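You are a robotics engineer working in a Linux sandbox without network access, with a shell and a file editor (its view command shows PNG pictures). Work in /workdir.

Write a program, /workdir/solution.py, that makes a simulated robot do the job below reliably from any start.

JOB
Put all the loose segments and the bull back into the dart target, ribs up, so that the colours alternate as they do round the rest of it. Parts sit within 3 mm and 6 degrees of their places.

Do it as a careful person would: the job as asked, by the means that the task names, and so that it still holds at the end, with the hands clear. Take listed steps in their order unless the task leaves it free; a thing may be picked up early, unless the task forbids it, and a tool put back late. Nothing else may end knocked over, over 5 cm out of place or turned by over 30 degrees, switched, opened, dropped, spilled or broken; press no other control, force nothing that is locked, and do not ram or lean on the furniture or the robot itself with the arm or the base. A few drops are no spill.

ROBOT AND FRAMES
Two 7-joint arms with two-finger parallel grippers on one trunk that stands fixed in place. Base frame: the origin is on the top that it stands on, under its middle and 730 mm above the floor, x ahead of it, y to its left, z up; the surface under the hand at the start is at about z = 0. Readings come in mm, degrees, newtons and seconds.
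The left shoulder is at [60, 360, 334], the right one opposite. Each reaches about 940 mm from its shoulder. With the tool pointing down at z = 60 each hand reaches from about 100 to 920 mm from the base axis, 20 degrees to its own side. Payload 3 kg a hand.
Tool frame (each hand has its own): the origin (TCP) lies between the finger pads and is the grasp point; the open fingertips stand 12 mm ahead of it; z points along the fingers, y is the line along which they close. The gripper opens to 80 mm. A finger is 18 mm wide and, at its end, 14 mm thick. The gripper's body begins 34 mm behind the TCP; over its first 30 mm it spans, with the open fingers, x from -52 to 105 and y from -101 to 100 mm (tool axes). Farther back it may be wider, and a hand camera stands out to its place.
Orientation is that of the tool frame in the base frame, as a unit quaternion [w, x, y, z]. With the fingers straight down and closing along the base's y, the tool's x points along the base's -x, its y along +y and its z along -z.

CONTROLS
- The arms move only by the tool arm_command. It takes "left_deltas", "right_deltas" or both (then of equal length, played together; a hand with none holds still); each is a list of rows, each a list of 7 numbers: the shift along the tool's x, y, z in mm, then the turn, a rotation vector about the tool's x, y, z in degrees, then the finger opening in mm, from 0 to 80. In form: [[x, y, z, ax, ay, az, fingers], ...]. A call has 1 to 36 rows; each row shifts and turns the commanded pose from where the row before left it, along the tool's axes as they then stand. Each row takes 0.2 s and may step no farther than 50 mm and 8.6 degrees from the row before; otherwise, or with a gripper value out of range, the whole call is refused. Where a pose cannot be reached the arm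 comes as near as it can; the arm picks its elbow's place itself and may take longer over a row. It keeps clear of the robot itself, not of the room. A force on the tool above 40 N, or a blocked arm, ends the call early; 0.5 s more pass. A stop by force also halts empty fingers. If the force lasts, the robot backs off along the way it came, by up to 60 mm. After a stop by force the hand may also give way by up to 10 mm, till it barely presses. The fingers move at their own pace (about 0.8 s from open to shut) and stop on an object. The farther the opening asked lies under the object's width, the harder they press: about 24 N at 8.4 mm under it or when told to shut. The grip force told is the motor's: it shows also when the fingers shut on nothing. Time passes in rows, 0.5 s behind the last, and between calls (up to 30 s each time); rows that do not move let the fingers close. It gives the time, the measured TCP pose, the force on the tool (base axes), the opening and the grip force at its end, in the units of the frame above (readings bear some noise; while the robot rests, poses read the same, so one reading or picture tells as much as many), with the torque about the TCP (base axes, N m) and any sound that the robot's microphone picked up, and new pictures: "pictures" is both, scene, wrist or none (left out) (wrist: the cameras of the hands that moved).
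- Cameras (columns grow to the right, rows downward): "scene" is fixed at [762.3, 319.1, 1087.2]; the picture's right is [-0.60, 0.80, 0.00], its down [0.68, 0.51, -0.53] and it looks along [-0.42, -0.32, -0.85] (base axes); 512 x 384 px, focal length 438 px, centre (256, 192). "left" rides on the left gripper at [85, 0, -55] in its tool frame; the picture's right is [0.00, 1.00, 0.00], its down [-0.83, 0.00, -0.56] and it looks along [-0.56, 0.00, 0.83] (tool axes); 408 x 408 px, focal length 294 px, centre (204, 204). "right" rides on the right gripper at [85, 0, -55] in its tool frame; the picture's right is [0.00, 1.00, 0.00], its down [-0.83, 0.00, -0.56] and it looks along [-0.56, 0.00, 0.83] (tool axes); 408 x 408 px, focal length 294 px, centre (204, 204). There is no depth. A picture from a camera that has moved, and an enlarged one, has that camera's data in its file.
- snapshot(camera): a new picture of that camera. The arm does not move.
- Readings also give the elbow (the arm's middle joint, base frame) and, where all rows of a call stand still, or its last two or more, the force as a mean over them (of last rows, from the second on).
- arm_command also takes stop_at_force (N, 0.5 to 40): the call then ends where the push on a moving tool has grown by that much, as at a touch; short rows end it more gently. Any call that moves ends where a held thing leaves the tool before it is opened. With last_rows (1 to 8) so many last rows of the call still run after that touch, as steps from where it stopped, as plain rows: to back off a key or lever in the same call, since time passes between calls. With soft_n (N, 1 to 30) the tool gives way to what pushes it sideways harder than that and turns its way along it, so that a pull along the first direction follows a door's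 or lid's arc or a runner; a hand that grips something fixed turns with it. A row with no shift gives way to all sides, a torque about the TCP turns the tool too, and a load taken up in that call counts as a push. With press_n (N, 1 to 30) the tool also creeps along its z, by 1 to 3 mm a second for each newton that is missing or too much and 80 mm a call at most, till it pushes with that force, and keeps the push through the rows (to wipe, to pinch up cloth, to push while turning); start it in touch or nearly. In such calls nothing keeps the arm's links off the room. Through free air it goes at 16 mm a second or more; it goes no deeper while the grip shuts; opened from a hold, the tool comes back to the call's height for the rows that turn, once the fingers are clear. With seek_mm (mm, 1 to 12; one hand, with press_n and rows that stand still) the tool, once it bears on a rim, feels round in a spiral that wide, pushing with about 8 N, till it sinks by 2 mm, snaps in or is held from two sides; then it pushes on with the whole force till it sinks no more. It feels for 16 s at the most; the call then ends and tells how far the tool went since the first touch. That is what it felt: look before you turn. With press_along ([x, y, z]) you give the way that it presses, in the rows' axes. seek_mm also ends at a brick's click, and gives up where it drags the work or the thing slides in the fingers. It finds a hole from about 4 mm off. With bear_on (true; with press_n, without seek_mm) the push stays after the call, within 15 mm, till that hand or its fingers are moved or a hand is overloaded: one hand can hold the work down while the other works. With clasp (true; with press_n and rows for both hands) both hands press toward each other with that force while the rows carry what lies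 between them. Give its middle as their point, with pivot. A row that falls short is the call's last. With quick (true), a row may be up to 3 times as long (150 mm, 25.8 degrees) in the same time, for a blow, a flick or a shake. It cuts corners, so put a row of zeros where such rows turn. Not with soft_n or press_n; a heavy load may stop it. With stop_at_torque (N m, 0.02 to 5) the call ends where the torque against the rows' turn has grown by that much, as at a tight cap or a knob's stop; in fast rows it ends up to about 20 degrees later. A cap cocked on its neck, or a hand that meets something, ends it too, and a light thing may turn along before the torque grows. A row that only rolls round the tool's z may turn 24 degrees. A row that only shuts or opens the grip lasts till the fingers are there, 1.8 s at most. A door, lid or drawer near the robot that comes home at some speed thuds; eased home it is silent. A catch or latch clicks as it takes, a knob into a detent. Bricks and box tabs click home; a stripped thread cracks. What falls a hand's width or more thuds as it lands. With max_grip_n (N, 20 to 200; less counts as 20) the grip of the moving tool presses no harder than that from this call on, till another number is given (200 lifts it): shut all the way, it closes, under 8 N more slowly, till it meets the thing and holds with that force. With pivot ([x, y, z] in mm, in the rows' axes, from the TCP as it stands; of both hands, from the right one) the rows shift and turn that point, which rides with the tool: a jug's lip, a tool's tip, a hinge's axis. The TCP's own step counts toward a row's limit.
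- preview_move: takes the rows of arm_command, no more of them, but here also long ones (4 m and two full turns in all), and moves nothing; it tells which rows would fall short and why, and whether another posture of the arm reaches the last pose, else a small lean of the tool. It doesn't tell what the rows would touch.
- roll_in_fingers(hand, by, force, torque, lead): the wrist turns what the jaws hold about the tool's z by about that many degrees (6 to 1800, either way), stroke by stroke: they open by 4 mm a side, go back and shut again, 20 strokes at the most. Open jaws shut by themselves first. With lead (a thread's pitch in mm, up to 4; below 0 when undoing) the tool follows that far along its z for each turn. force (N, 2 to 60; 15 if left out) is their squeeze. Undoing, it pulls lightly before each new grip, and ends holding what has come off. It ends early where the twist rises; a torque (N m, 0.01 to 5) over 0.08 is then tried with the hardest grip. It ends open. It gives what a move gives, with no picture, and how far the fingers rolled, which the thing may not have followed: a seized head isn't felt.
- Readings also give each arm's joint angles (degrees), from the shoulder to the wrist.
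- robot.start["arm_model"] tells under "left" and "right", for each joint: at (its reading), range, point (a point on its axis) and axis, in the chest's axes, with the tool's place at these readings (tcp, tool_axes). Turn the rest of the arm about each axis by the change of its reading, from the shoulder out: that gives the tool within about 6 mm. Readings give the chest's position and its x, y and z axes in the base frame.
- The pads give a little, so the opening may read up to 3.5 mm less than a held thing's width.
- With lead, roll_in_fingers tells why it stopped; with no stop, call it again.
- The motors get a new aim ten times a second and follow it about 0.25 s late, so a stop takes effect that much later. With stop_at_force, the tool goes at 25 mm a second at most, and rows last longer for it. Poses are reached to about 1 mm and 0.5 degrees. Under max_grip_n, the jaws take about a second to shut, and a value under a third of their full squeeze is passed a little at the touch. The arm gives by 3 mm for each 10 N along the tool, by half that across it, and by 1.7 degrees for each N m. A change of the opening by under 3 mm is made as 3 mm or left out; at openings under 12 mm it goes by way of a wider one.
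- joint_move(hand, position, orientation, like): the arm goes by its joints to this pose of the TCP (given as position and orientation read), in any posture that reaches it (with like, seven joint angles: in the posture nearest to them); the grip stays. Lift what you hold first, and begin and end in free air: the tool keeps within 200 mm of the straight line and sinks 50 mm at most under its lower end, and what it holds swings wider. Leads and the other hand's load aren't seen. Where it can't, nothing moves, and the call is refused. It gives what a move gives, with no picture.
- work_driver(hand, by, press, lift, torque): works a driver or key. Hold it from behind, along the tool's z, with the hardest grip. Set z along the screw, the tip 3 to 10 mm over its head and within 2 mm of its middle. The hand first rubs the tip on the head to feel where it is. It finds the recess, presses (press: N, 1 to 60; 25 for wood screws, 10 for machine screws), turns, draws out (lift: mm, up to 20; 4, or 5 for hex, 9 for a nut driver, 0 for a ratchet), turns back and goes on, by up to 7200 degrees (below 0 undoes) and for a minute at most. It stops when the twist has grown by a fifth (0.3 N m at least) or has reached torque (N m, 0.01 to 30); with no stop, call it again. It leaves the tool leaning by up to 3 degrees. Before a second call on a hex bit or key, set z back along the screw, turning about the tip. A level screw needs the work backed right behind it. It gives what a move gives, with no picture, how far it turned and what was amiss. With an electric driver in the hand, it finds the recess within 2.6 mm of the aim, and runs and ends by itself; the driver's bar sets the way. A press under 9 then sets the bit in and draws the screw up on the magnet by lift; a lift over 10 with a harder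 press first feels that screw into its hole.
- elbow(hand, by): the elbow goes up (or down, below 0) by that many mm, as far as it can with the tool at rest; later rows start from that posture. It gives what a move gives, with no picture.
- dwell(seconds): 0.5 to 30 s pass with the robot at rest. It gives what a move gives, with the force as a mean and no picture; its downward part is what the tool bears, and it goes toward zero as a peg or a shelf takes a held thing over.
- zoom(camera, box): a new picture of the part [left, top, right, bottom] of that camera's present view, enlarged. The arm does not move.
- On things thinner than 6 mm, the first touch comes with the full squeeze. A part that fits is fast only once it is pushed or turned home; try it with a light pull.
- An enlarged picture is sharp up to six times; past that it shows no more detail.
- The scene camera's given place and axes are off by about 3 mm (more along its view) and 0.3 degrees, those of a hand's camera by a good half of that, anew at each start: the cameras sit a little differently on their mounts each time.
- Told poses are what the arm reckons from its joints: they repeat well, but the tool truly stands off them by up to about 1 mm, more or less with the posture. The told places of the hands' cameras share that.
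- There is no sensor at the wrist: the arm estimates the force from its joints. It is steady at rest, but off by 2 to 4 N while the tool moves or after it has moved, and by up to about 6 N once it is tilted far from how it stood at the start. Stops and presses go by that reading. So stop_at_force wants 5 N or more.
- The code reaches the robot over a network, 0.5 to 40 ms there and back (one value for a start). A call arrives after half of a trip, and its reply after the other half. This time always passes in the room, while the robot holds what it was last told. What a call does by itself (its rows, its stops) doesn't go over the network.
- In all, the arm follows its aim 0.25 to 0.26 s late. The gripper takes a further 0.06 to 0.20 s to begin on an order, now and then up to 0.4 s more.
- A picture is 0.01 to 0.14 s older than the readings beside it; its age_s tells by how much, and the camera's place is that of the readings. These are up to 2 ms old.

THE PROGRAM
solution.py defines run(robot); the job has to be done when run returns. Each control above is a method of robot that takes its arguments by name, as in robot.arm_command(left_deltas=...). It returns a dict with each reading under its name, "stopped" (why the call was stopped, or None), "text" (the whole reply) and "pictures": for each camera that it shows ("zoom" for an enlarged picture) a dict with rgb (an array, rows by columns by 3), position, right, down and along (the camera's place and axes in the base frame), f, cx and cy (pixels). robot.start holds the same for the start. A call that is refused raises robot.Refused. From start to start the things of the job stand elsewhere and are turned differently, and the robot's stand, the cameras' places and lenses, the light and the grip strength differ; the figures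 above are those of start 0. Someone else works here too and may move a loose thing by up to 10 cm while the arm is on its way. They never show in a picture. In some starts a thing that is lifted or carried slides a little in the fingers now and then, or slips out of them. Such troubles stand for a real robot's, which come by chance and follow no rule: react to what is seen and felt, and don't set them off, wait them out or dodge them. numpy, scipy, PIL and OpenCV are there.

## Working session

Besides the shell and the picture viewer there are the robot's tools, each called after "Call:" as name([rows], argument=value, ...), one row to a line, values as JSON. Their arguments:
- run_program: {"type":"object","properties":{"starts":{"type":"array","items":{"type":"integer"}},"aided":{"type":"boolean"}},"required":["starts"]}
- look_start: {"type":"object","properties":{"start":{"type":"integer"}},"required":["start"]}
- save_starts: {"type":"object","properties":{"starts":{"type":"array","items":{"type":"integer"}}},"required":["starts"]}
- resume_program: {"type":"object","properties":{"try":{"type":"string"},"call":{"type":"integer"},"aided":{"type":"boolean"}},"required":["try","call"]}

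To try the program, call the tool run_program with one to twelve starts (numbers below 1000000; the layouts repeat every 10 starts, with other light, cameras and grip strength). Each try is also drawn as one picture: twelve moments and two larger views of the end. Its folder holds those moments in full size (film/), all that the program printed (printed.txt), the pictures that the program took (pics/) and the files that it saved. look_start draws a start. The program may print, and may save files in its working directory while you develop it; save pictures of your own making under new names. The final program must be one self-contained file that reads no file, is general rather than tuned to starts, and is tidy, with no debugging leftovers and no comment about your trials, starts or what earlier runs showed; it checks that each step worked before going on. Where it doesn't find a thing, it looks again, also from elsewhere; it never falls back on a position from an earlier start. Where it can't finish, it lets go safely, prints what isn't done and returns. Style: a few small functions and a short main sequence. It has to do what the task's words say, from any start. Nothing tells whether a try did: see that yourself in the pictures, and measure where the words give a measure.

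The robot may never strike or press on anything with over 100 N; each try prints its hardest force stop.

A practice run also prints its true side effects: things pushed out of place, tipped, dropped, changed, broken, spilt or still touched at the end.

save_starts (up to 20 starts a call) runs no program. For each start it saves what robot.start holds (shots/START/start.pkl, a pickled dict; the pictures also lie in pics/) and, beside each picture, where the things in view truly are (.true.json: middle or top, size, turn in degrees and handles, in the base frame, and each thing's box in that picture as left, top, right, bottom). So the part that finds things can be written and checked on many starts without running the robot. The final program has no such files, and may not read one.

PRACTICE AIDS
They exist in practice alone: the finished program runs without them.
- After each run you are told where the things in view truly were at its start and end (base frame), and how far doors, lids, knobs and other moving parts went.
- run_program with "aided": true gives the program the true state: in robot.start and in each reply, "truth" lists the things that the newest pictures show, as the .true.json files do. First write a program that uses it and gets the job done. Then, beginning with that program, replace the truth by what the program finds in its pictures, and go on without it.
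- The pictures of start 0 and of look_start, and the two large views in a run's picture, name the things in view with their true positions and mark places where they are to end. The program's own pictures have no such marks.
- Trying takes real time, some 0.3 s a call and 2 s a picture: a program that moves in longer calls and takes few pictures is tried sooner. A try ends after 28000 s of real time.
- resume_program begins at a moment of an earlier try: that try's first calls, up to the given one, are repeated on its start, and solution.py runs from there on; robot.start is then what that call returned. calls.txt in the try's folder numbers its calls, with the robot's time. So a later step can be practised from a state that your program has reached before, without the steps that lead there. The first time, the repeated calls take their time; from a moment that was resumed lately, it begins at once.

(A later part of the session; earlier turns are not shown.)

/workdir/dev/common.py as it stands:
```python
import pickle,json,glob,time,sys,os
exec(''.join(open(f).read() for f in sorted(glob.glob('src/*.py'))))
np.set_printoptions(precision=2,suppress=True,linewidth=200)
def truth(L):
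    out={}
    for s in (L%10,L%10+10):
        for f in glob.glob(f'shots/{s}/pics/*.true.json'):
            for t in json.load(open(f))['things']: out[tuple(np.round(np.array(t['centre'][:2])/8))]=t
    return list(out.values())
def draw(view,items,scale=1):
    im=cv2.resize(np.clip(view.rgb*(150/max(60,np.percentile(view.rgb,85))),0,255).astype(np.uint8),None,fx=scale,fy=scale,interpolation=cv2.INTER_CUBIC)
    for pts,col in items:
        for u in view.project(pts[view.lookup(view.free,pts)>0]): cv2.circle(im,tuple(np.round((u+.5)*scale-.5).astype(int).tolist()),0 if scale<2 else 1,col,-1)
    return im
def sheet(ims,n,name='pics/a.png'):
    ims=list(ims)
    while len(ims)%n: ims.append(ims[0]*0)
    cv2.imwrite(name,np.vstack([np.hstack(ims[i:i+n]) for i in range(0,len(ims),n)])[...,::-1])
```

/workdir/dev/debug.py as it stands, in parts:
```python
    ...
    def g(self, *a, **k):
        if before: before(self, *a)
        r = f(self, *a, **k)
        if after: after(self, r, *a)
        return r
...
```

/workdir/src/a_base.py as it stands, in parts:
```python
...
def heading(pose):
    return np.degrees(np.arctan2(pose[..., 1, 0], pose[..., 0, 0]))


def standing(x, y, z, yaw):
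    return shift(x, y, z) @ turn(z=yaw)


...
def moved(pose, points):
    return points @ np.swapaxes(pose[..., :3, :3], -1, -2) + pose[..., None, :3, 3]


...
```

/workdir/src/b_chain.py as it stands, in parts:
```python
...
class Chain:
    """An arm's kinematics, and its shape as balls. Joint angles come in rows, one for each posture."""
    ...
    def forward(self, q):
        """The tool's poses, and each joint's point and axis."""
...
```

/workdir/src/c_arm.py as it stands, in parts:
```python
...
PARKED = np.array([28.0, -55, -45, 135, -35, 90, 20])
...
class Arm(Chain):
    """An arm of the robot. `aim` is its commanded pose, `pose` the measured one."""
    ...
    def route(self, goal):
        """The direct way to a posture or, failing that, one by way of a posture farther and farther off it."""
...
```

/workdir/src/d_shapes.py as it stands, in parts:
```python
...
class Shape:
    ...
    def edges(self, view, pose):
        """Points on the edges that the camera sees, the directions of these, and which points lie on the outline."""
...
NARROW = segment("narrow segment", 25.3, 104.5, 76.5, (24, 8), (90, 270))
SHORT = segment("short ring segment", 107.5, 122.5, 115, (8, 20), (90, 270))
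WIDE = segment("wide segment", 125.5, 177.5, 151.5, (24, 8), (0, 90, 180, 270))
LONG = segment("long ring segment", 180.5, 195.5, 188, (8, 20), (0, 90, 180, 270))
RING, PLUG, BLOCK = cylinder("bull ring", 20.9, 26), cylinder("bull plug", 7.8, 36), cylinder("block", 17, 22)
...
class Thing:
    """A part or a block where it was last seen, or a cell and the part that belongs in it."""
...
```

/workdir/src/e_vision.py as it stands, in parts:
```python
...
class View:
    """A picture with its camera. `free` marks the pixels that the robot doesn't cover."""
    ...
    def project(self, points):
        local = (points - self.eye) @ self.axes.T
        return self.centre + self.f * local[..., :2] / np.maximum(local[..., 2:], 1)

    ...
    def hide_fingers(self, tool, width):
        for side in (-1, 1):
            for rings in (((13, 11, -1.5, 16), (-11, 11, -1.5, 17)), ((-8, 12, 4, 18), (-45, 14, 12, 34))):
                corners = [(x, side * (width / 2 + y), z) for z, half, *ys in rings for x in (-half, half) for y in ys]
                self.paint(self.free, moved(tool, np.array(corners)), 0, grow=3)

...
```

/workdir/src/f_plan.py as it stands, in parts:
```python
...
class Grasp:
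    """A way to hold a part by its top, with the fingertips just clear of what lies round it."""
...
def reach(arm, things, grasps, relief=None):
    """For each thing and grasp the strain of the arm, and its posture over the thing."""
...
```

```bash
cd /workdir; grep -v "changed by as much" runs/012_start0/printed.txt | cut -c1-170 | head -190
```

```text
      fit 1 board [-1.8 -0.2  0.7 -0.2 -0.1  0.1] 0.73
board [ 402.2 -192.4    0.     0.     0.     9.2] 18
survey 18 parts 4 blocks []
[10 t40] green bull ring at 570, -539 right y225 l0 b0.0 c0.7 -> [ 402.2 -192.4    8. ] 
      touch [ 0.1 -0.1  0.8] 54.1
      fit 11 part  [ 1.6 -0.4 -1.4 -1.1  0.7 -0.2] 0.81
      fit 12 part  [-0.4 -0.3  0.4 -0.1 -0.1  0.3] 0.72
      fit 12 board [-0.7  1.1  0.  -0.4 -0.3 -0.2] 0.79
      touch [ 0.1 -0.2  0.9] 40.0
      fit 13 board [-0.9  1.2  0.4 -0.4 -0.3 -0.2] 0.76
      fit 13 part  [ 0.4 -0.7 -0.9 -1.8 -1.   0.1] 0.52
[14 t62] green short ring segment at 528, -623 right y90 l13 b0.0 c2.2 -> [ 299.6 -140.6    8. ] 
      touch [0.  0.2 0.6] 20.2
      fit 15 part  [-1.6 -1.  -2.7  0.2  0.7  0. ] 0.98
      fit 16 part  [-0.2  3.3  5.8 -0.9  0.  -0.6] 0.67
      fit 16 board [ 0.   1.7  0.9 -0.2 -0.4 -0.1] 0.8
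      touch [ 0.9 -0.4 17.6] 7.0
      seek [-1.1 -0.9  3.5] [ 0.   0.  -0.4] 82
      fit 17 part  [ 0.1 -0.5 -0.4 -1.5 -0.4 -0.6] 0.66
      fit 17 board [-0.   2.1  0.9 -0.2 -0.4 -0.1] 0.84
      touch [-0.6 -0.5 16.6] 7.0
      seek [-2.1 -2.4  3.3] [ 1.8 -0.9 -1.2] 102
      fit 18 part  [ 0.  -0.1  0.2 -0.7 -0.6 -0. ] 0.65
      fit 18 board [-0.   2.   0.8 -0.2 -0.3 -0.1] 0.82
      touch [ 0.6  0.6 18.2] 7.0
      seek [-1.1 -1.1  4.1] [ 0.  -0.2 -0.7] 110
green short ring segment at 529, -620: the part doesn't go into its cell
      touch [1.  0.5 3.8] 7.0
[19 t26] yellow narrow segment at 520, 61 left y270 l0 b0.0 c0.0 -> [ 326.7 -204.7    8. ] 
      touch [ 0.3 -0.2  0.8] 36.5
      fit 20 part  [-0.5  0.8 -3.1  1.5  0.6  1.1] 0.79
      fit 21 part  [-0.1 -2.1  0.4 -2.7 -0.1 -0.8] 0.73
      fit 21 board [-1.6  1.  -0.7  0.   0.  -0.2] 0.66
      touch [-0.5 -0.2  0.5] 23.4
      fit 22 board [-1.4  0.9 -0.4  0.  -0.  -0.1] 0.62
      fit 22 part  [ 1.5 -0.2  2.1  3.9  0.5  0.2] 0.56
[23 t144] red long ring segment at 518, 133 left y180 l0 b0.0 c0.0 -> [ 216.4 -163.8    8. ] 
      touch [-0.1 -0.2 -0.1] 32.0
      fit 24 part  [-0.1  0.7 -1.2  0.  -0.8  0. ] 0.85
      fit 25 part  [-0.9 -0.2 -0.1  0.4 -1.7  0.2] 0.73
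      fit 25 board [-3.6  2.8 -0.2 -0.  -0.3 -0.3] 0.75
      touch [ 0.4 -0.7 13.1] 19.2
      seek [-1.9  1.5 -0.4] [-0.6 -0.1  0.5] 165
      fit 26 board [-3.6  2.7 -0.5 -0.1 -0.2 -0.2] 0.68
      fit 26 part  [-2.   0.1 -1.7  1.1  3.8  0.5] 0.51
[27 t124] black wide segment at 515, -450 right y90 l26 b0.0 c4.2 -> [ 252.5 -169.3    8. ] 
      touch [0.1 0.1 0.6] 36.5
      fit 28 part  [-0.1 -0.2 -1.9  0.6  0.7 -0.1] 0.95
      fit 29 part  [-1.7  0.7  0.7  0.2 -1.3  0.6] 0.75
      fit 29 board [ 0.   2.5  0.7  0.  -0.2 -0. ] 0.82
      touch [ 1.1  0.3 12.8] 23.0
      seek [ 0.6  0.1 -0.7] [0.4 1.3 0.2] 209
      fit 30 board [-0.   2.8  0.9  0.  -0.3  0. ] 0.82
      fit 30 part  [ 0.3  0.3  0.3 -1.4 -0.1 -0.2] 0.66
[31 t213] yellow wide segment at 321, -687 right y90 l13 b0.0 c2.5 -> [ 267.  -124.2    8. ] 
      touch [-0.1 -0.6  0.7] 35.8
      fit 32 part  [ 0.1  0.5 -1.9  0.1  0.2 -0.3] 0.96
      fit 33 part  [-1.3  0.5  0.9 -1.1  0.3 -0. ] 0.87
      fit 33 board [-0.1  2.2  1.  -0.1 -0.3 -0.1] 0.77
      touch [0.2 0.3 8. ] 23.0
      seek [-1.1  0.  -1. ] [ 0.1 -0.4 -0. ] 237
      fit 34 board [ 0.   2.2  0.8 -0.1 -0.2 -0.2] 0.81
      fit 34 part  [ 1.2 -1.1  1.  -4.8 -0.7  0.6] 0.54
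[35 t173] green short ring segment at 433, 194 left y90 l0 b0.0 c0.5 -> [ 288.7 -210.9    8. ] 
      touch [-0.1 -0.1 -0.1] 19.5
      fit 36 part  [ 0.5 -1.8 -4.5  0.2  0.1 -0.8] 0.95
      fit 37 part  [ 0.5  1.7  0.6 -0.7 -0.6  0.4] 0.74
      fit 37 board [-2.1  4.6 -0.8 -0.2 -0.1 -0.2] 0.7
      touch [ 0.2 -0.6 11.9] 7.4
      seek [-1.   1.2 -2.1] [ 0.7  0.2 -0.3] 267
      fit 38 board [-1.9  4.7 -0.4 -0.1 -0.2 -0.3] 0.72
      fit 38 part  [-1.8  1.1  2.1 -2.9  5.4  0.3] 0.5
not seated?
[39 t244] black narrow segment at 363, -599 right y90 l-13 b0.0 c4.3 -> [ 326.6 -180.8    8. ] 
      touch [ 0.4 -0.5  0.3] 36.2
      fit 40 part  [-1.8 -1.8 -1.5 -2.1  0.8 -1.4] 0.85
      fit 41 part  [-0.7  0.2  0.5  0.6  1.6 -1. ] 0.63
      fit 41 board [-0.   2.7  1.1  0.1 -0.6 -0.2] 0.67
      touch [ 0.3 -0.3 13.5] 23.4
      seek [-7.   0.3 12.3] [0.5 0.9 1. ] 312
      fit 42 part  [ 0.5  0.8  0.6  2.4 -1.4  1.6] 0.8
      fit 42 board [-0.1  2.4  0.7  0.1 -0.4 -0.3] 0.68
      touch [-0.2 -1.  13.4] 23.4
      seek [ 0.9  1.2 -1.3] [-0.1 -0.5 -1.3] 326
      fit 43 board [-0.2  2.3  0.8  0.  -0.4 -0.3] 0.66
      fit 43 part  [ 0.3  2.8  4.2 -6.8  0.9 -1.3] 0.49
not seated?
[44 t329] green long ring segment at 408, -505 right y90 l26 b0.0 c2.5 -> [ 234.4 -107.8    8. ] 
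      touch [-0.  -0.6  1.2] 19.5
      fit 45 part  [-1.5 -1.  -2.7 -0.8 -0.   0.5] 0.91
      fit 46 part  [ 1.9  2.9 10.   0.7 -2.1  1.2] 0.64
      fit 46 board [ 0.2  2.3  0.9 -0.  -0.2  0. ] 0.77
      touch [ 0.3 -0.2 22.9] 7.0
      fit 47 part  [ 1.4  0.9  7.4 -1.1  0.8  0.6] 0.53
      fit 47 board [ 0.   2.4  0.8  0.  -0.2 -0. ] 0.76
      touch [ 0.   0.1 31.3] 7.0
      fit 48 part  [ 0.5  0.8  3.7 -0.4 -2.9 -1.9] 0.55
      fit 48 board [ 0.2  2.5  0.5  0.  -0.2  0. ] 0.77
green long ring segment at 406, -503: the part can't be set over its cell
      touch [ 0.6 -0.8  3.5] 7.0
[49 t361] yellow narrow segment at 399, 302 right y90 l13 b0.0 c1.7 -> [ 333.9 -158.     8. ] 
      touch [ 0.8 -0.6  1. ] 35.8
      fit 50 part  [-1.5  0.6 -1.7 -1.4  1.3 -0.8] 0.9
      fit 51 part  [-0.2  1.1  0.5 -0.2 -1.3  0.9] 0.84
      fit 51 board [-0.1  2.3  0.5 -0.1 -0.3 -0.1] 0.75
      touch [ 0.7 -0.  -0.2] 23.0
      fit 52 board [-0.1  1.9  0.3 -0.2 -0.3 -0.1] 0.75
      fit 52 part  [ 1.  -1.7  3.  -7.5  1.9 -0.5] 0.77
not seated?
[53 t276] green long ring segment at 309, 91 left y270 l0 b0.0 c1.1 -> [ 234.4 -107.8    8. ] 
      touch [-0.2 -0.1  0.1] 20.5
      fit 54 part  [-1.1  0.8 -3.8  0.1  1.1  0.7] 0.89
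      fit 55 part  [ 0.6 -4.   3.5 -1.3 -3.6  2.2] 0.54
      fit 55 board [-2.5  1.2 -0.9  0.1  0.1 -0.2] 0.74
      touch [-0.2 -0.3 14.7] 7.4
      seek [-0.   1.1  0.7] [ 0.  -0.3  1. ] 409
      fit 56 board [-2.5  1.2 -0.7  0.1  0.1 -0.2] 0.81
      fit 56 part  [-0.5 -2.5  2.8  0.6  2.7  0.2] 0.55
not seated?
[57 t387] red short ring segment at 240, 117 right y90 l26 b0.0 c3.0 -> [ 288.6 -174.9    8. ] 
      touch [0.  0.  1.2] 19.8
      fit 58 part  [-0.6  0.  -2.6 -0.9 -0.6  0.3] 0.9
      fit 59 part  [-0.3  0.9  2.   1.2  0.3 -0. ] 0.94
      fit 59 board [-0.1  2.5  0.6 -0.  -0.3 -0.1] 0.78
      touch [0.1 0.4 0.1] 7.0
      fit 60 board [-0.1  2.7  0.5 -0.  -0.3 -0.1] 0.76
      fit 60 part  [-1.3 -0.1  3.8 -1.3  2.7 -0.7] 0.8
not seated?
[61 t437] yellow wide segment at 137, 151 right y0 l26 b0.0 c5.5 -> [ 252.7 -216.7    8. ] 
      touch [0.4 0.1 0.3] 20.2
      fit 62 part  [-2.9  1.2  1.9  0.  11.8  0.1] 0.72
      fit 63 part  [ 3.2 -0.1  2.6  0.1 -0.7  0.2] 0.73
      fit 63 board [-0.6  1.7  0.5 -0.3 -0.1  0. ] 0.76
      touch [-1.1 -0.1 11. ] 7.0
      seek [-1.7  1.3 10. ] [-0.8 -0.3  0.1] 460
      fit 64 part  [ 1.1  0.3 -0.5 -0.  -4.  -0.2] 0.66
      fit 64 board [-1.   1.9  0.4 -0.3 -0.   0. ] 0.74
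      touch [-2.  -0.   6.5] 7.0
      seek [-3.4 -1.   3.2] [ 0.7 -1.2  0. ] 476
      fit 65 part  [-3.  -0.3 -1.4  0.2  4.4  0. ] 0.76
      fit 65 board [-1.   1.9  0.3 -0.3 -0.1  0. ] 0.74
      touch [-0.9 -0.1  4.6] 7.0
      seek [-2.9  0.3  2.4] [-0.  -1.2  0.2] 497
yellow wide segment at 139, 150: the part doesn't go into its cell
      touch [ 0.5 -0.5  7.3] 7.0
[66 t510] black narrow segment at 239, 306 right y90 l26 b0.0 c5.1 -> [ 334.2 -227.4    8. ] 
      touch [-0.2 -0.1 -0.1] 35.8
      fit 67 part  [-1.3 -0.3 -1.4 -0.9  0.9 -0.2] 0.94
      fit 68 part  [-0.2  1.6  0.2  0.4  0.1  0.2] 0.92
      fit 68 board [-0.5  3.1  0.4  0.1 -0.2 -0.1] 0.77
      touch [-0.3  0.1  0.6] 23.0
      fit 69 board [-0.4  3.1  0.2  0.1 -0.2 -0.1] 0.77
      fit 69 part  [  1.1  -2.    3.3 -12.9   2.3  -0.5] 0.81
not seated?
[70 t531] green short ring segment at 529, -620 right y90 l26 b0.0 c2.4 -> [ 299.6 -140.6    8. ] 
      touch [ 0.1 -0.4 -0.2] 19.8
      fit 71 part  [-1.4 -1.3 -1.8 -0.7  0.1  1.3] 0.95
      fit 72 part  [ 0.2  1.   1.4  0.  -0.  -0.3] 0.85
      fit 72 board [ 0.   2.1  0.8 -0.1 -0.3 -0.1] 0.74
      touch [-0.4 -0.   0.4] 7.0
      fit 73 board [ 0.1  2.1  0.9 -0.1 -0.3 -0. ] 0.76
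      fit 73 part  [-1.   0.6  5.5 -1.4  3.3 -0.1] 0.67
not seated?
[74 t550] yellow wide segment at 139, 150 right y0 l26 b0.0 c15.4 -> [ 252.7 -216.7    8. ] 
      touch [-0.6  0.2  0.9] 20.2
      fit 75 part  [-0.3  1.2 -1.7  0.1  0.2  0.2] 0.97
      fit 76 part  [ 0.4 -0.3  0.4  0.1 -1.2  0.1] 0.96
      fit 76 board [-0.7  2.   0.5 -0.3 -0.1  0. ] 0.75
      touch [-0.5 -0.  -0. ] 7.0
      fit 77 board [-0.8  1.6  0.7 -0.2 -0.1  0. ] 0.76
      fit 77 part  [ 2.3 -0.2 10.4 -0.9  0.2  0.1] 0.65
not seated?
[78 t570] black wide segment at 190, -673 right y0 l-13 b0 c1.6 -> [518.1 132.5   0. ] RELAY
      touch [-0.6  0.4 -0.5] 19.8
      fit 79 part  [-3.3  0.7  0.  -0.5  0.9  0.6] 0.91
    STOP 588 stopped (right hand): the force on the tool passed its limit at 73 N (the readings are from after the stop); the commanded pose is now the measured on [ 554.
black wide segment at 193, -673: the right arm was stopped on its way
[80 t592] red long ring segment at 240, -442 right y90 l40 b0 c5.3 -> [518.1 132.5   0. ] RELAY
      touch [-0.3  0.5 -0.7] 20.2
      fit 81 part  [-1.1 -0.7 -0.5 -0.8 -0.2  0.7] 0.93
      touch [ 0.7 -0.   2.5] 7.4
[82 t415] red long ring segment at 518, 133 left y180 l0 b0.0 c0.4 -> [ 235.1 -278.5    8. ] 
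      touch [ 0.1 -0.1  0.8] 32.6
      fit 83 part  [ 0.2  0.7 -2.   0.2 -0.3 -0.3] 0.84
      fit 84 part  [-1.4 -0.2  0.7 -0.3  1.7 -0.2] 0.87
      fit 84 board [-3.9  1.6 -0.8  0.1 -0.  -0.3] 0.75
      touch [0.  0.1 0.8] 19.2
      fit 85 board [-3.6  1.6 -0.8 -0.  -0.  -0.3] 0.74
      fit 85 part  [-5.  -1.   4.2  0.2  2.5  0. ] 0.62
not seated?
```

View /workdir/runs/012_start0/film.png

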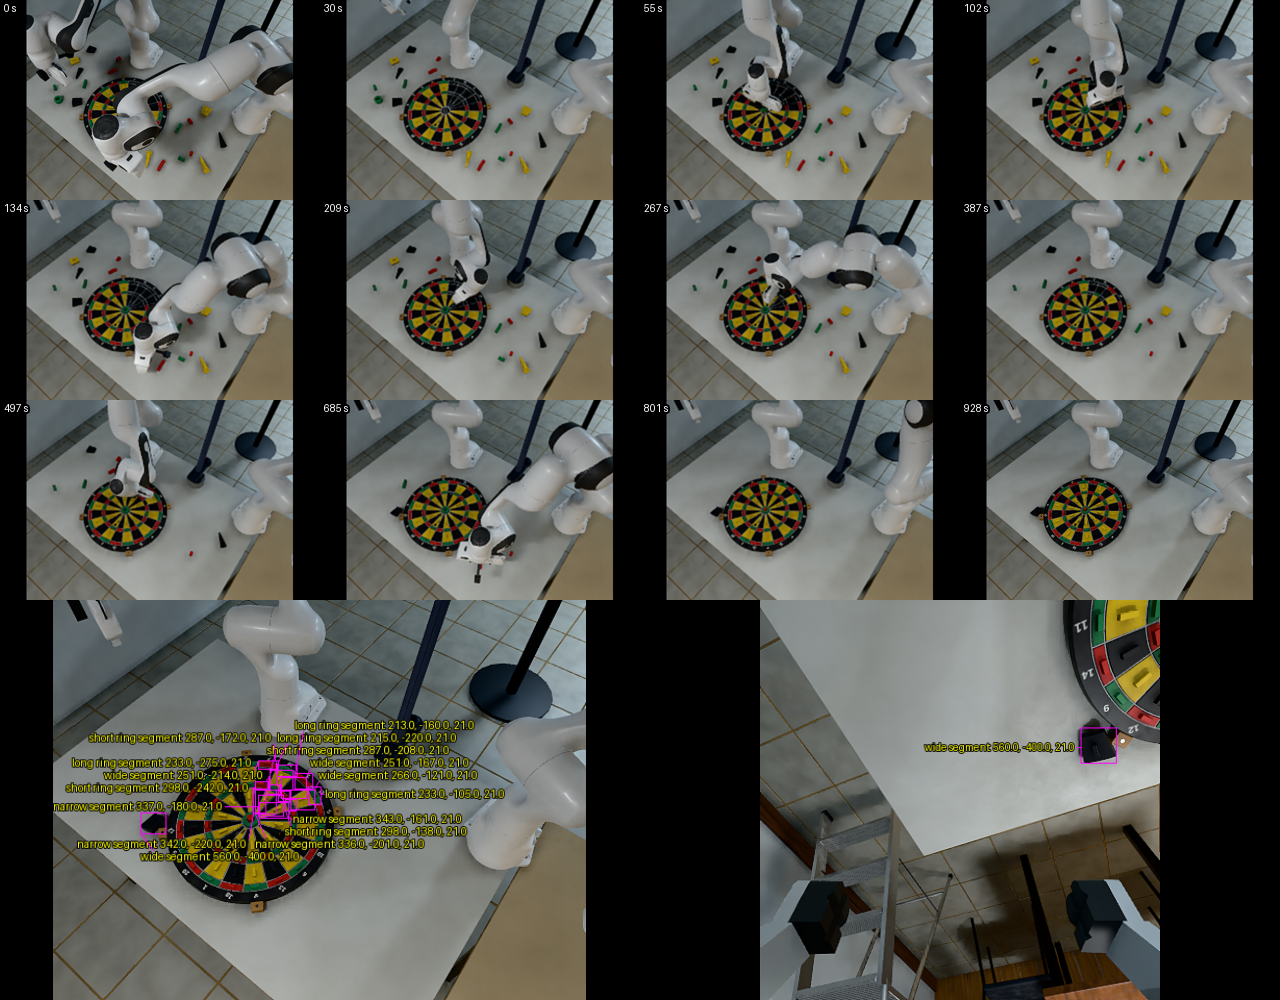

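```bash
cd /workdir; grep -n "73 N" runs/012_start0/printed.txt | cut -c1-400; awk '$0 ~ /5[78][0-9]\.[0-9] s/' runs/012_start0/calls.txt | cut -c1-330; head -3 runs/012_start0/calls.txt; sed -n 190,215p runs/012_start0/printed.txt | cut -c1-150
```

```text
195:    STOP 588 stopped (right hand): the force on the tool passed its limit at 73 N (the readings are from after the stop); the commanded pose is now the measured on [ 554.3 -330.3   72. ] 0.0
327 577.5 s joint_move
328 577.5 s snapshot
329 579.1 s arm_command
330 583.0 s arm_command
331 584.1 s arm_command
332 585.1 s arm_command
333 585.1 s snapshot
334 587.7 s joint_move
335 589.3 s arm_command
1 3.0 s joint_move
2 5.0 s joint_move
3 5.1 s snapshot
      fit 77 part  [ 2.3 -0.2 10.4 -0.9  0.2  0.1] 0.65
not seated?
[78 t570] black wide segment at 190, -673 right y0 l-13 b0 c1.6 -> [518.1 132.5   0. ] RELAY
      touch [-0.6  0.4 -0.5] 19.8
      fit 79 part  [-3.3  0.7  0.  -0.5  0.9  0.6] 0.91
    STOP 588 stopped (right hand): the force on the tool passed its limit at 73 N (the readings are from after the stop); the commanded pose is now th
black wide segment at 193, -673: the right arm was stopped on its way
[80 t592] red long ring segment at 240, -442 right y90 l40 b0 c5.3 -> [518.1 132.5   0. ] RELAY
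      touch [-0.3  0.5 -0.7] 20.2
      fit 81 part  [-1.1 -0.7 -0.5 -0.8 -0.2  0.7] 0.93
    STOP 614 stopped in row 18 (right hand): the force on the tool changed by as much as was asked; the commanded pose now lies on the row's line, as 
      touch [ 0.7 -0.   2.5] 7.4
[82 t415] red long ring segment at 518, 133 left y180 l0 b0.0 c0.4 -> [ 235.1 -278.5    8. ] 
      touch [ 0.1 -0.1  0.8] 32.6
      fit 83 part  [ 0.2  0.7 -2.   0.2 -0.3 -0.3] 0.84
      fit 84 part  [-1.4 -0.2  0.7 -0.3  1.7 -0.2] 0.87
      fit 84 board [-3.9  1.6 -0.8  0.1 -0.  -0.3] 0.75
    STOP 641 stopped in row 10 (left hand): the force on the tool changed by as much as was asked; the commanded pose now lies on the row's line, as f
      touch [0.  0.1 0.8] 19.2
      fit 85 board [-3.6  1.6 -0.8 -0.  -0.  -0.3] 0.74
      fit 85 part  [-5.  -1.   4.2  0.2  2.5  0. ] 0.62
not seated?
[86 t622] red short ring segment at 146, -479 right y195 l56 b0 c8.5 -> [518.1 132.5   0. ] RELAY
      touch [0.1 1.1 0.4] 33.9
      fit 87 part  [ 0.8 -1.  -2.9  0.   0.3  0.1] 0.95
    STOP 674 stopped in row 18 (right hand): the force on the tool changed by as much as was asked; the commanded pose now lies on the row's line, as 
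```

```bash
cd /workdir; cat > solution.py <<'E'
def run(robot):
    print(robot.start['text'])
E
cat > dev/t.py <<'E'
exec(open('dev/common.py').read())
L=pickle.load(open('runs/012_start0/log.pkl','rb')); print(L[79]['q'],L[79]['tool'],L[79]['width'])
E
python dev/t.py
```

```text
[ -65.4    4.7   -1.5  158.2    1.1   30.2 -179.3] [[   0.35   -0.93   -0.08  192.7 ]
 [  -0.91   -0.36    0.21 -672.  ]
 [  -0.23   -0.     -0.97   78.3 ]
 [   0.      0.      0.      1.  ]] 7.4
```

Call:
resume_program(try="012_start0", call=334)

```text
start 0: the program ran to its end; ended at 588 s after 0 calls; force stops 1, the hardest at 73 N; side effects: none; picture: runs/013_start0/film.png
truly, at the start (base frame, mm): narrow segment middle [393.0, 293.0, 13.0], turned -33.0 degrees; short ring segment middle [527.0, -621.0, 13.0], turned 63.0 degrees; wide segment middle [138.0, 152.0, 13.0], turned 94.0 degrees; long ring segment middle [309.0, 91.0, 13.0], turned 7.0 degrees; narrow segment middle [373.0, -590.0, 13.0], turned 116.0 degrees; short ring segment middle [146.0, -476.0, 13.0], turned 172.0 degrees; wide segment middle [515.0, -446.0, 13.0], turned -132.0 degrees; long ring segment middle [239.0, -439.0, 13.0], turned -22.0 degrees; narrow segment middle [531.0, 67.0, 13.0], turned 116.0 degrees; short ring segment middle [433.0, 195.0, 13.0], turned -78.0 degrees; wide segment middle [320.0, -684.0, 13.0], turned -115.0 degrees; long ring segment middle [405.0, -503.0, 13.0], turned 34.0 degrees; narrow segment middle [232.0, 299.0, 13.0], turned -44.0 degrees; short ring segment middle [240.0, 117.0, 13.0], turned 70.0 degrees; wide segment middle [191.0, -670.0, 13.0], turned -159.0 degrees; long ring segment middle [516.0, 135.0, 13.0], turned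 -174.0 degrees
truly, at the end (base frame, mm): narrow segment middle [343.0, -161.0, 21.0], turned 63.0 degrees; short ring segment middle [298.0, -138.0, 21.0], turned 64.0 degrees; wide segment middle [251.0, -214.0, 21.0], turned 99.0 degrees; long ring segment middle [233.0, -105.0, 21.0], turned 61.0 degrees; narrow segment middle [337.0, -180.0, 21.0], turned 81.0 degrees; short ring segment middle [146.0, -476.0, 13.0], turned 172.0 degrees; wide segment middle [251.0, -167.0, 21.0], turned 81.0 degrees; long ring segment middle [239.0, -439.0, 13.0], turned -22.0 degrees; narrow segment middle [336.0, -201.0, 21.0], turned 99.0 degrees; short ring segment middle [287.0, -208.0, 21.0], turned 99.0 degrees; wide segment middle [266.0, -121.0, 21.0], turned 63.0 degrees; narrow segment middle [342.0, -220.0, 21.0], turned 117.0 degrees; short ring segment middle [287.0, -172.0, 21.0], turned 81.0 degrees; wide segment middle [547.0, -351.0, 45.0], turned -74.0 degrees; long ring segment middle [213.0, -160.0, 21.0], turned 81.0 degrees; bull ring middle [400.0, -191.0, 21.0], turned -6.0 degrees
time: 587.7
left_position: [359.1, 579.5, 425.3]
left_orientation: [0.001, -0.191, 0.982, -0.004]
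left_force: [0.3, -0.4, -1.4]
left_moment: [-0.18, 0.07, -0.12]
left_grip_width: 80.0
left_finger_force: 0.0
left_joint angles: [27.8, -54.7, -44.8, 135.0, -34.7, 89.9, 19.9]
left_elbow: [-111.1, 516.1, 564.0]
right_position: [554.5, -330.2, 72.1]
right_orientation: [0.01, 0.989, -0.096, -0.111]
right_force: [-2.7, -6.0, 21.7]
right_moment: [-0.19, 0.06, 0.09]
right_grip_width: 0.0
right_finger_force: 18.5
right_joint angles: [-3.2, 23.3, 6.2, 128.5, -2.7, 41.0, -163.9]
right_elbow: [261.0, -362.1, 592.0]
chest position: [-0.1, 0.3, 334.2]
chest axes: [[1.0, 0.0005, 0.0004], [-0.0005, 1.0, -0.0002], [-0.0004, 0.0002, 1.0]]
stops so far: 1, the hardest at 73 N
stopped (right hand): the force on the tool passed its limit at 73 N (the readings are from after the stop); the commanded pose is now the measured one
```

```bash
cd /workdir; cat > dev/t.py <<'E'
exec(open('dev/common.py').read())
d=pickle.load(open('shots/0/start.pkl','rb')); ch=Chain(d,'right')
a=np.array([-65.4,4.7,-1.5,158.2,1.1,30.2,-179.3]); b=np.array([-3.2,23.3,6.2,128.5,-2.7,41.0,-163.9])
for s in np.arange(0,1.9,.1): 
    T=ch.forward(a+s*(b-a))[0][0]; print(round(s,1),T[:3,3],T[2,:3])
class R: start=d
L,Rr=Arm(R,'left'),Arm(R,'right'); L.other,Rr.other=Rr,L; L.q=PARKED; Rr.q=a; g=Grasp(WIDE,0,-13); Rr.opening=0; Rr.load=moved(inv(g.tool),np.vstack(WIDE.corners))
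sp=[Thing(WIDE,'black',standing(518.1,132.5,0,y)) for y in range(0,360,30)]
st,q=reach(Rr,sp,[g])
for s,x in zip(st[:,0],q[:,0]):
    if np.isfinite(s): 
        r=Rr.route(x); print(round(s,2),x,len(r),(r[0]-a)/(b-a))
E
python dev/t.py
```

```text
0.0 [ 192.88 -671.48   78.14] [-0.23 -0.   -0.97]
0.1 [ 238.2  -667.39   78.27] [-0.23  0.01 -0.97]
0.2 [ 284.36 -656.45   78.2 ] [-0.23  0.01 -0.97]
0.3 [ 330.3  -638.42   77.95] [-0.22  0.02 -0.97]
0.4 [ 374.91 -613.25   77.53] [-0.22  0.02 -0.97]
0.5 [ 417.07 -581.04   76.96] [-0.22  0.03 -0.97]
0.6 [ 455.68 -542.09   76.25] [-0.22  0.03 -0.97]
0.7 [ 489.68 -496.85   75.41] [-0.22  0.04 -0.98]
0.8 [ 518.1  -445.95   74.46] [-0.22  0.04 -0.98]
0.9 [ 540.04 -390.18   73.41] [-0.22  0.04 -0.98]
1.0 [ 554.75 -330.43   72.28] [-0.22  0.04 -0.98]
1.1 [ 561.6  -267.72   71.09] [-0.21  0.04 -0.98]
1.2 [ 560.12 -203.18   69.85] [-0.21  0.04 -0.98]
1.3 [ 550.01 -137.98   68.58] [-0.21  0.04 -0.98]
1.4 [531.15 -73.33  67.28] [-0.21  0.04 -0.98]
1.5 [503.6  -10.46  65.97] [-0.21  0.04 -0.98]
1.6 [467.59  49.42  64.67] [-0.21  0.04 -0.98]
1.7 [423.53 105.14  63.37] [-0.21  0.03 -0.98]
1.8 [371.99 155.62  62.09] [-0.21  0.03 -0.98]
0.02 [  42.51   45.26    3.09   87.97    8.34   56.37 -140.34] 1 [ 1.73  2.18  0.6   2.36 -1.91  2.42  2.53]
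0.0 [  45.31   47.08    1.14   83.89    3.14   61.57 -165.62] 1 [ 1.78  2.28  0.34  2.5  -0.54  2.9   0.89]
0.33 [  48.4    47.21   -0.86   83.61   -2.38   61.92 -190.9 ] 1 [ 1.83  2.29  0.08  2.51  0.92  2.94 -0.75]
2.84 [  27.79   49.64   27.13   85.83  -33.     62.84 -202.85] 2 [ 0.74  1.13  1.89  1.16  4.4   1.31 -0.78]
0.57 [ 80.29  50.58 -36.67  92.88  20.43  50.33  99.51] 3 [ 0.99  0.53  0.18  0.47 -7.49 -1.82  8.26]
0.05 [ 54.63  40.45  -6.22  99.76 -14.16  38.53  90.96] 5 [ 0.25  0.4   0.68  0.38 -4.52  0.04  2.11]
0.04 [ 54.05  38.67  -6.45 105.09 -12.23  28.44  59.67] 5 [ 0.26  0.4   0.59  0.39 -4.01  0.13  1.87]
0.01 [ 50.42  37.75  -3.3  108.2   -5.31  21.81  22.74] 5 [ 0.27  0.41  0.54  0.4  -3.45  0.21  1.63]
0.0 [ 44.48  37.69   2.57 108.41   4.07  21.35 -17.29] 2 [ 0.69  0.96  1.57  0.9  -4.5  -0.06  4.19]
0.04 [ 40.37  38.5    6.27 105.66  11.56  27.25 -54.91] 2 [ 0.73  0.99  1.23  0.97 -3.89  0.36  3.38]
0.05 [ 39.46  40.16   6.38 100.59  14.18  37.06 -86.94] 1 [ 1.69  1.91  1.02  1.94 -3.44  0.64  6.  ]
0.04 [  40.43   42.62    4.92   94.19   12.47   47.58 -114.62] 1 [ 1.7   2.04  0.83  2.16 -2.99  1.61  4.2 ]
```

View /workdir/runs/013_start0/film.png

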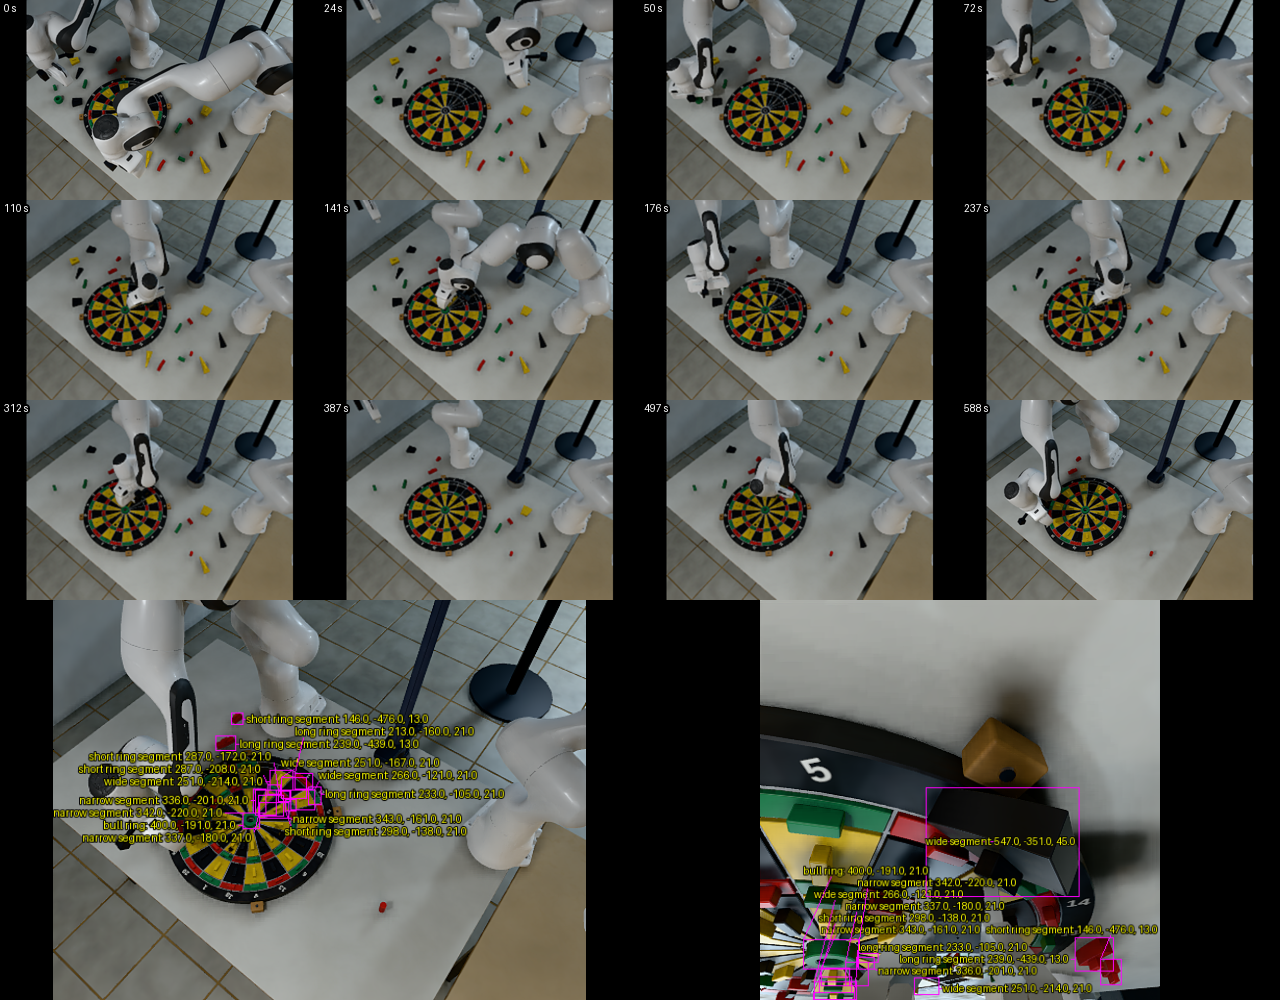

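```bash
cd /workdir; cat > dev/t.py <<'E'
exec(open('dev/common.py').read())
d=pickle.load(open('shots/0/start.pkl','rb')); ch=Chain(d,'right')
a=np.array([-65.4,4.7,-1.5,158.2,1.1,30.2,-179.3]); b=np.array([45.31,47.08,1.14,83.89,3.14,61.57,-165.62])
for s in np.arange(0,1.01,.1): 
    T=ch.forward(a+s*(b-a))[0][0]; print(round(s,1),T[:3,3],T[2,:3],heading(T).round(),a+s*(b-a))
T=ch.forward([-3.2,23.3,6.2,128.5,-2.7,41.0,-163.9])[0][0]; print(heading(T))
E
python dev/t.py
```

```text
0.0 [ 192.88 -671.48   78.14] [-0.23 -0.   -0.97] -69.0 [ -65.4    4.7   -1.5  158.2    1.1   30.2 -179.3]
0.1 [ 275.11 -673.43   80.57] [-0.23  0.   -0.97] -59.0 [ -54.33    8.94   -1.24  150.77    1.3    33.34 -177.93]
0.2 [ 361.59 -652.73   82.38] [-0.22  0.01 -0.97] -49.0 [ -43.26   13.18   -0.97  143.34    1.51   36.47 -176.56]
0.3 [ 446.02 -608.14   83.61] [-0.22  0.01 -0.97] -39.0 [ -32.19   17.41   -0.71  135.91    1.71   39.61 -175.2 ]
0.4 [ 521.88 -540.2    84.27] [-0.22  0.01 -0.97] -29.0 [ -21.12   21.65   -0.44  128.48    1.92   42.75 -173.83]
0.5 [ 582.93 -451.17   84.41] [-0.22  0.01 -0.97] -19.0 [ -10.05   25.89   -0.18  121.04    2.12   45.88 -172.46]
0.6 [ 623.63 -344.96   84.06] [-0.22  0.01 -0.97] -10.0 [   1.03   30.13    0.08  113.61    2.32   49.02 -171.09]
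0.7 [ 639.58 -226.86   83.27] [-0.22  0.01 -0.97] 0.0 [  12.1    34.37    0.35  106.18    2.53   52.16 -169.72]
0.8 [ 627.88 -103.22   82.09] [-0.22  0.01 -0.97] 10.0 [  23.17   38.6     0.61   98.75    2.73   55.3  -168.36]
0.9 [587.3   18.99  80.57] [-0.22  0.   -0.97] 20.0 [  34.24   42.84    0.88   91.32    2.94   58.43 -166.99]
1.0 [518.46 132.65  78.77] [-0.22  0.   -0.97] 30.0 [  45.31   47.08    1.14   83.89    3.14   61.57 -165.62]
-11.358046710381517
```

```bash
cd /workdir; cat > dev/show.py <<'E'
exec(open('dev/common.py').read())
L=pickle.load(open(f'runs/{sys.argv[1]}/log.pkl','rb')); S={s.name:s for s in (NARROW,SHORT,WIDE,LONG,RING,PLUG)}
ims=[]
for n in map(int,sys.argv[2:]):
    e=L[n]; v=View(e['picture']); items=[]
    if 'tool' in e: v.hide_fingers(e['tool'],e['width'])
    for name,p0,p1,sc in e['fits']:
        if name: items+=[(moved(p0,S[name].edges(v,p0)[0]),(0,255,255)),(moved(p1,S[name].edges(v,p1)[0]),(255,0,255))]
    im=draw(v,items,2)
    m=cv2.resize(v.free,None,fx=2,fy=2); im[(cv2.dilate(m,np.ones((3,3)))-m)>0]=(255,255,255)
    im=im[200:740,140:680].copy() if e['fits'] else cv2.resize(im,(540,540),interpolation=cv2.INTER_AREA); cv2.putText(im,str(n),(4,20),0,.7,(255,255,255),2); ims.append(im)
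sheet(ims,3)
E
python dev/show.py 012_start0 15 16 46 41 55 62
```

```text
(no output)
```

View /workdir/pics/a.png

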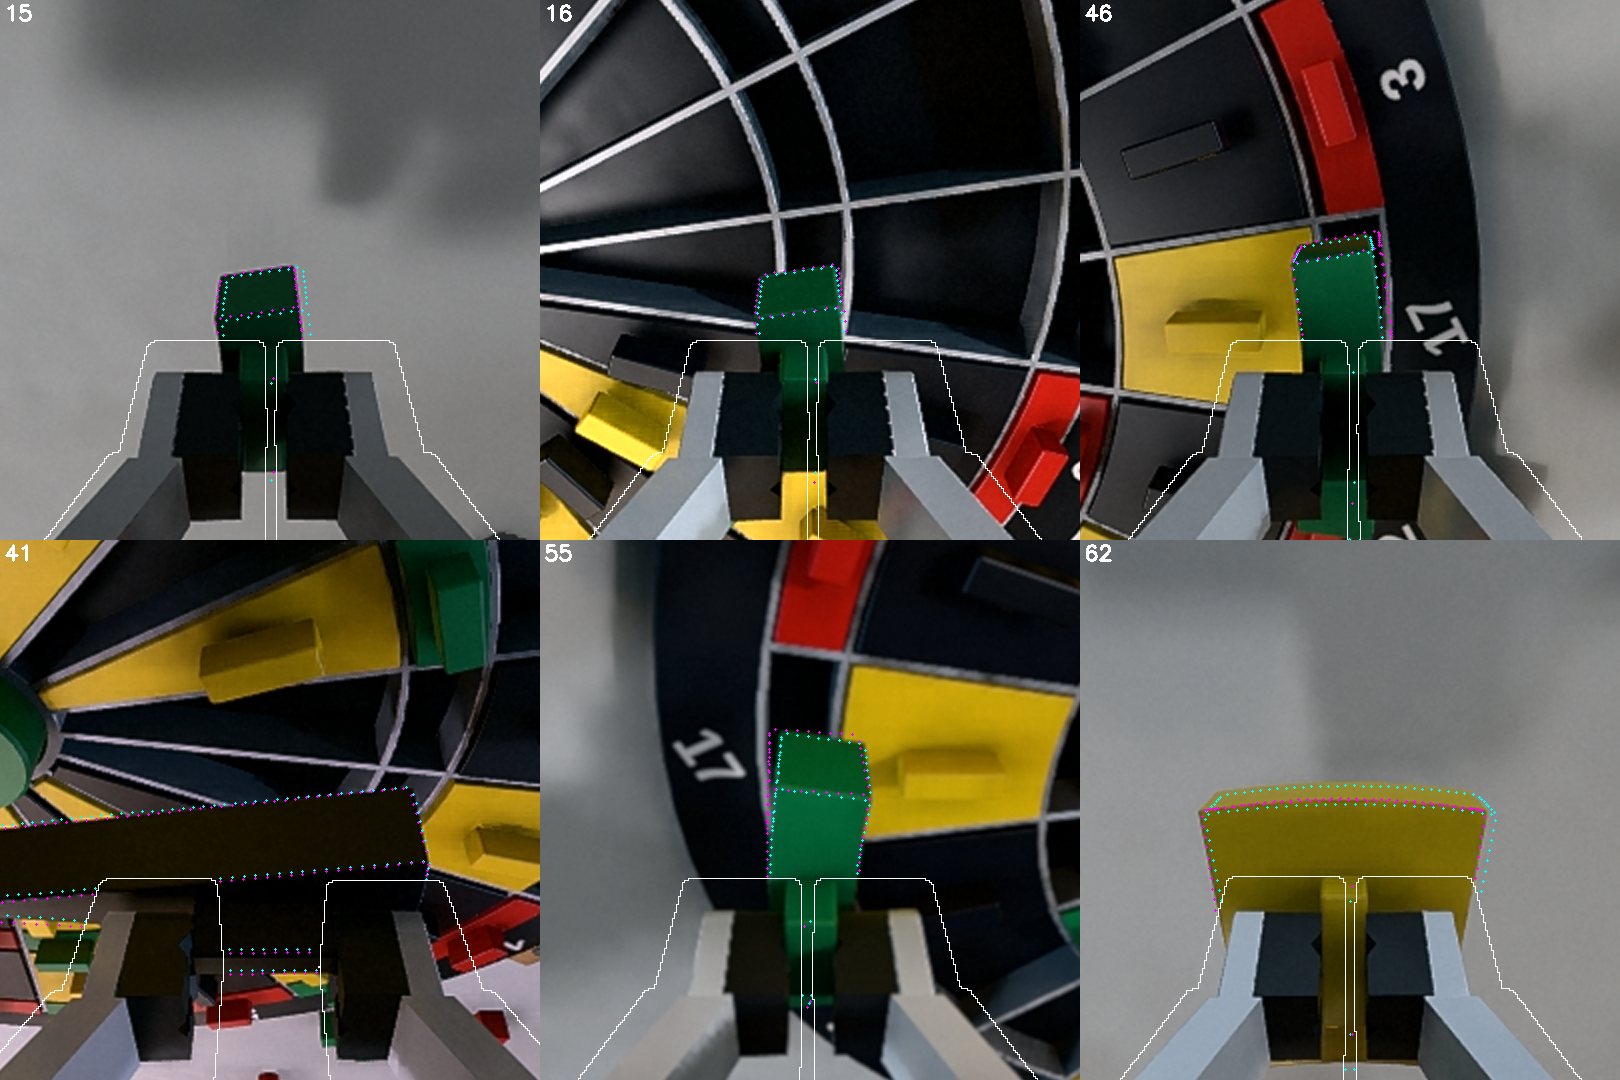

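```bash
cd /workdir; cat > dev/t.py <<'E'
exec(open('dev/common.py').read())
L=pickle.load(open('runs/012_start0/log.pkl','rb')); ims=[]
for n,box_ in ((14,(0,260)),(19,(0,260)),(50,(100,260)),(11,(40,260))):
    e=L[n]; v=View(e['picture']); T=e['tool']; w=e['width']; print(w)
    im=cv2.resize((255*(np.clip(v.rgb,0,255)/200)**.6).clip(0,255).astype(np.uint8)[box_[1]:box_[1]+130,box_[0]:box_[0]+160],None,fx=5,fy=5,interpolation=cv2.INTER_CUBIC)
    for s in (-1,1):
        C=np.array([(x,s*(w/2+y),z) for x in (-9,9) for y in (0,14) for z in (-9,12)]); u=((v.project(moved(T,C))-box_+.5)*5).astype(int)
        for i in range(8):
            for b in (1,2,4):
                if i&b: cv2.line(im,tuple(u[i].tolist()),tuple(u[i-b].tolist()),(255,0,255),1)
    ims.append(im)
sheet(ims,2)
E
python dev/t.py
```

```text
80.0
80.0
23.0
40.0
```

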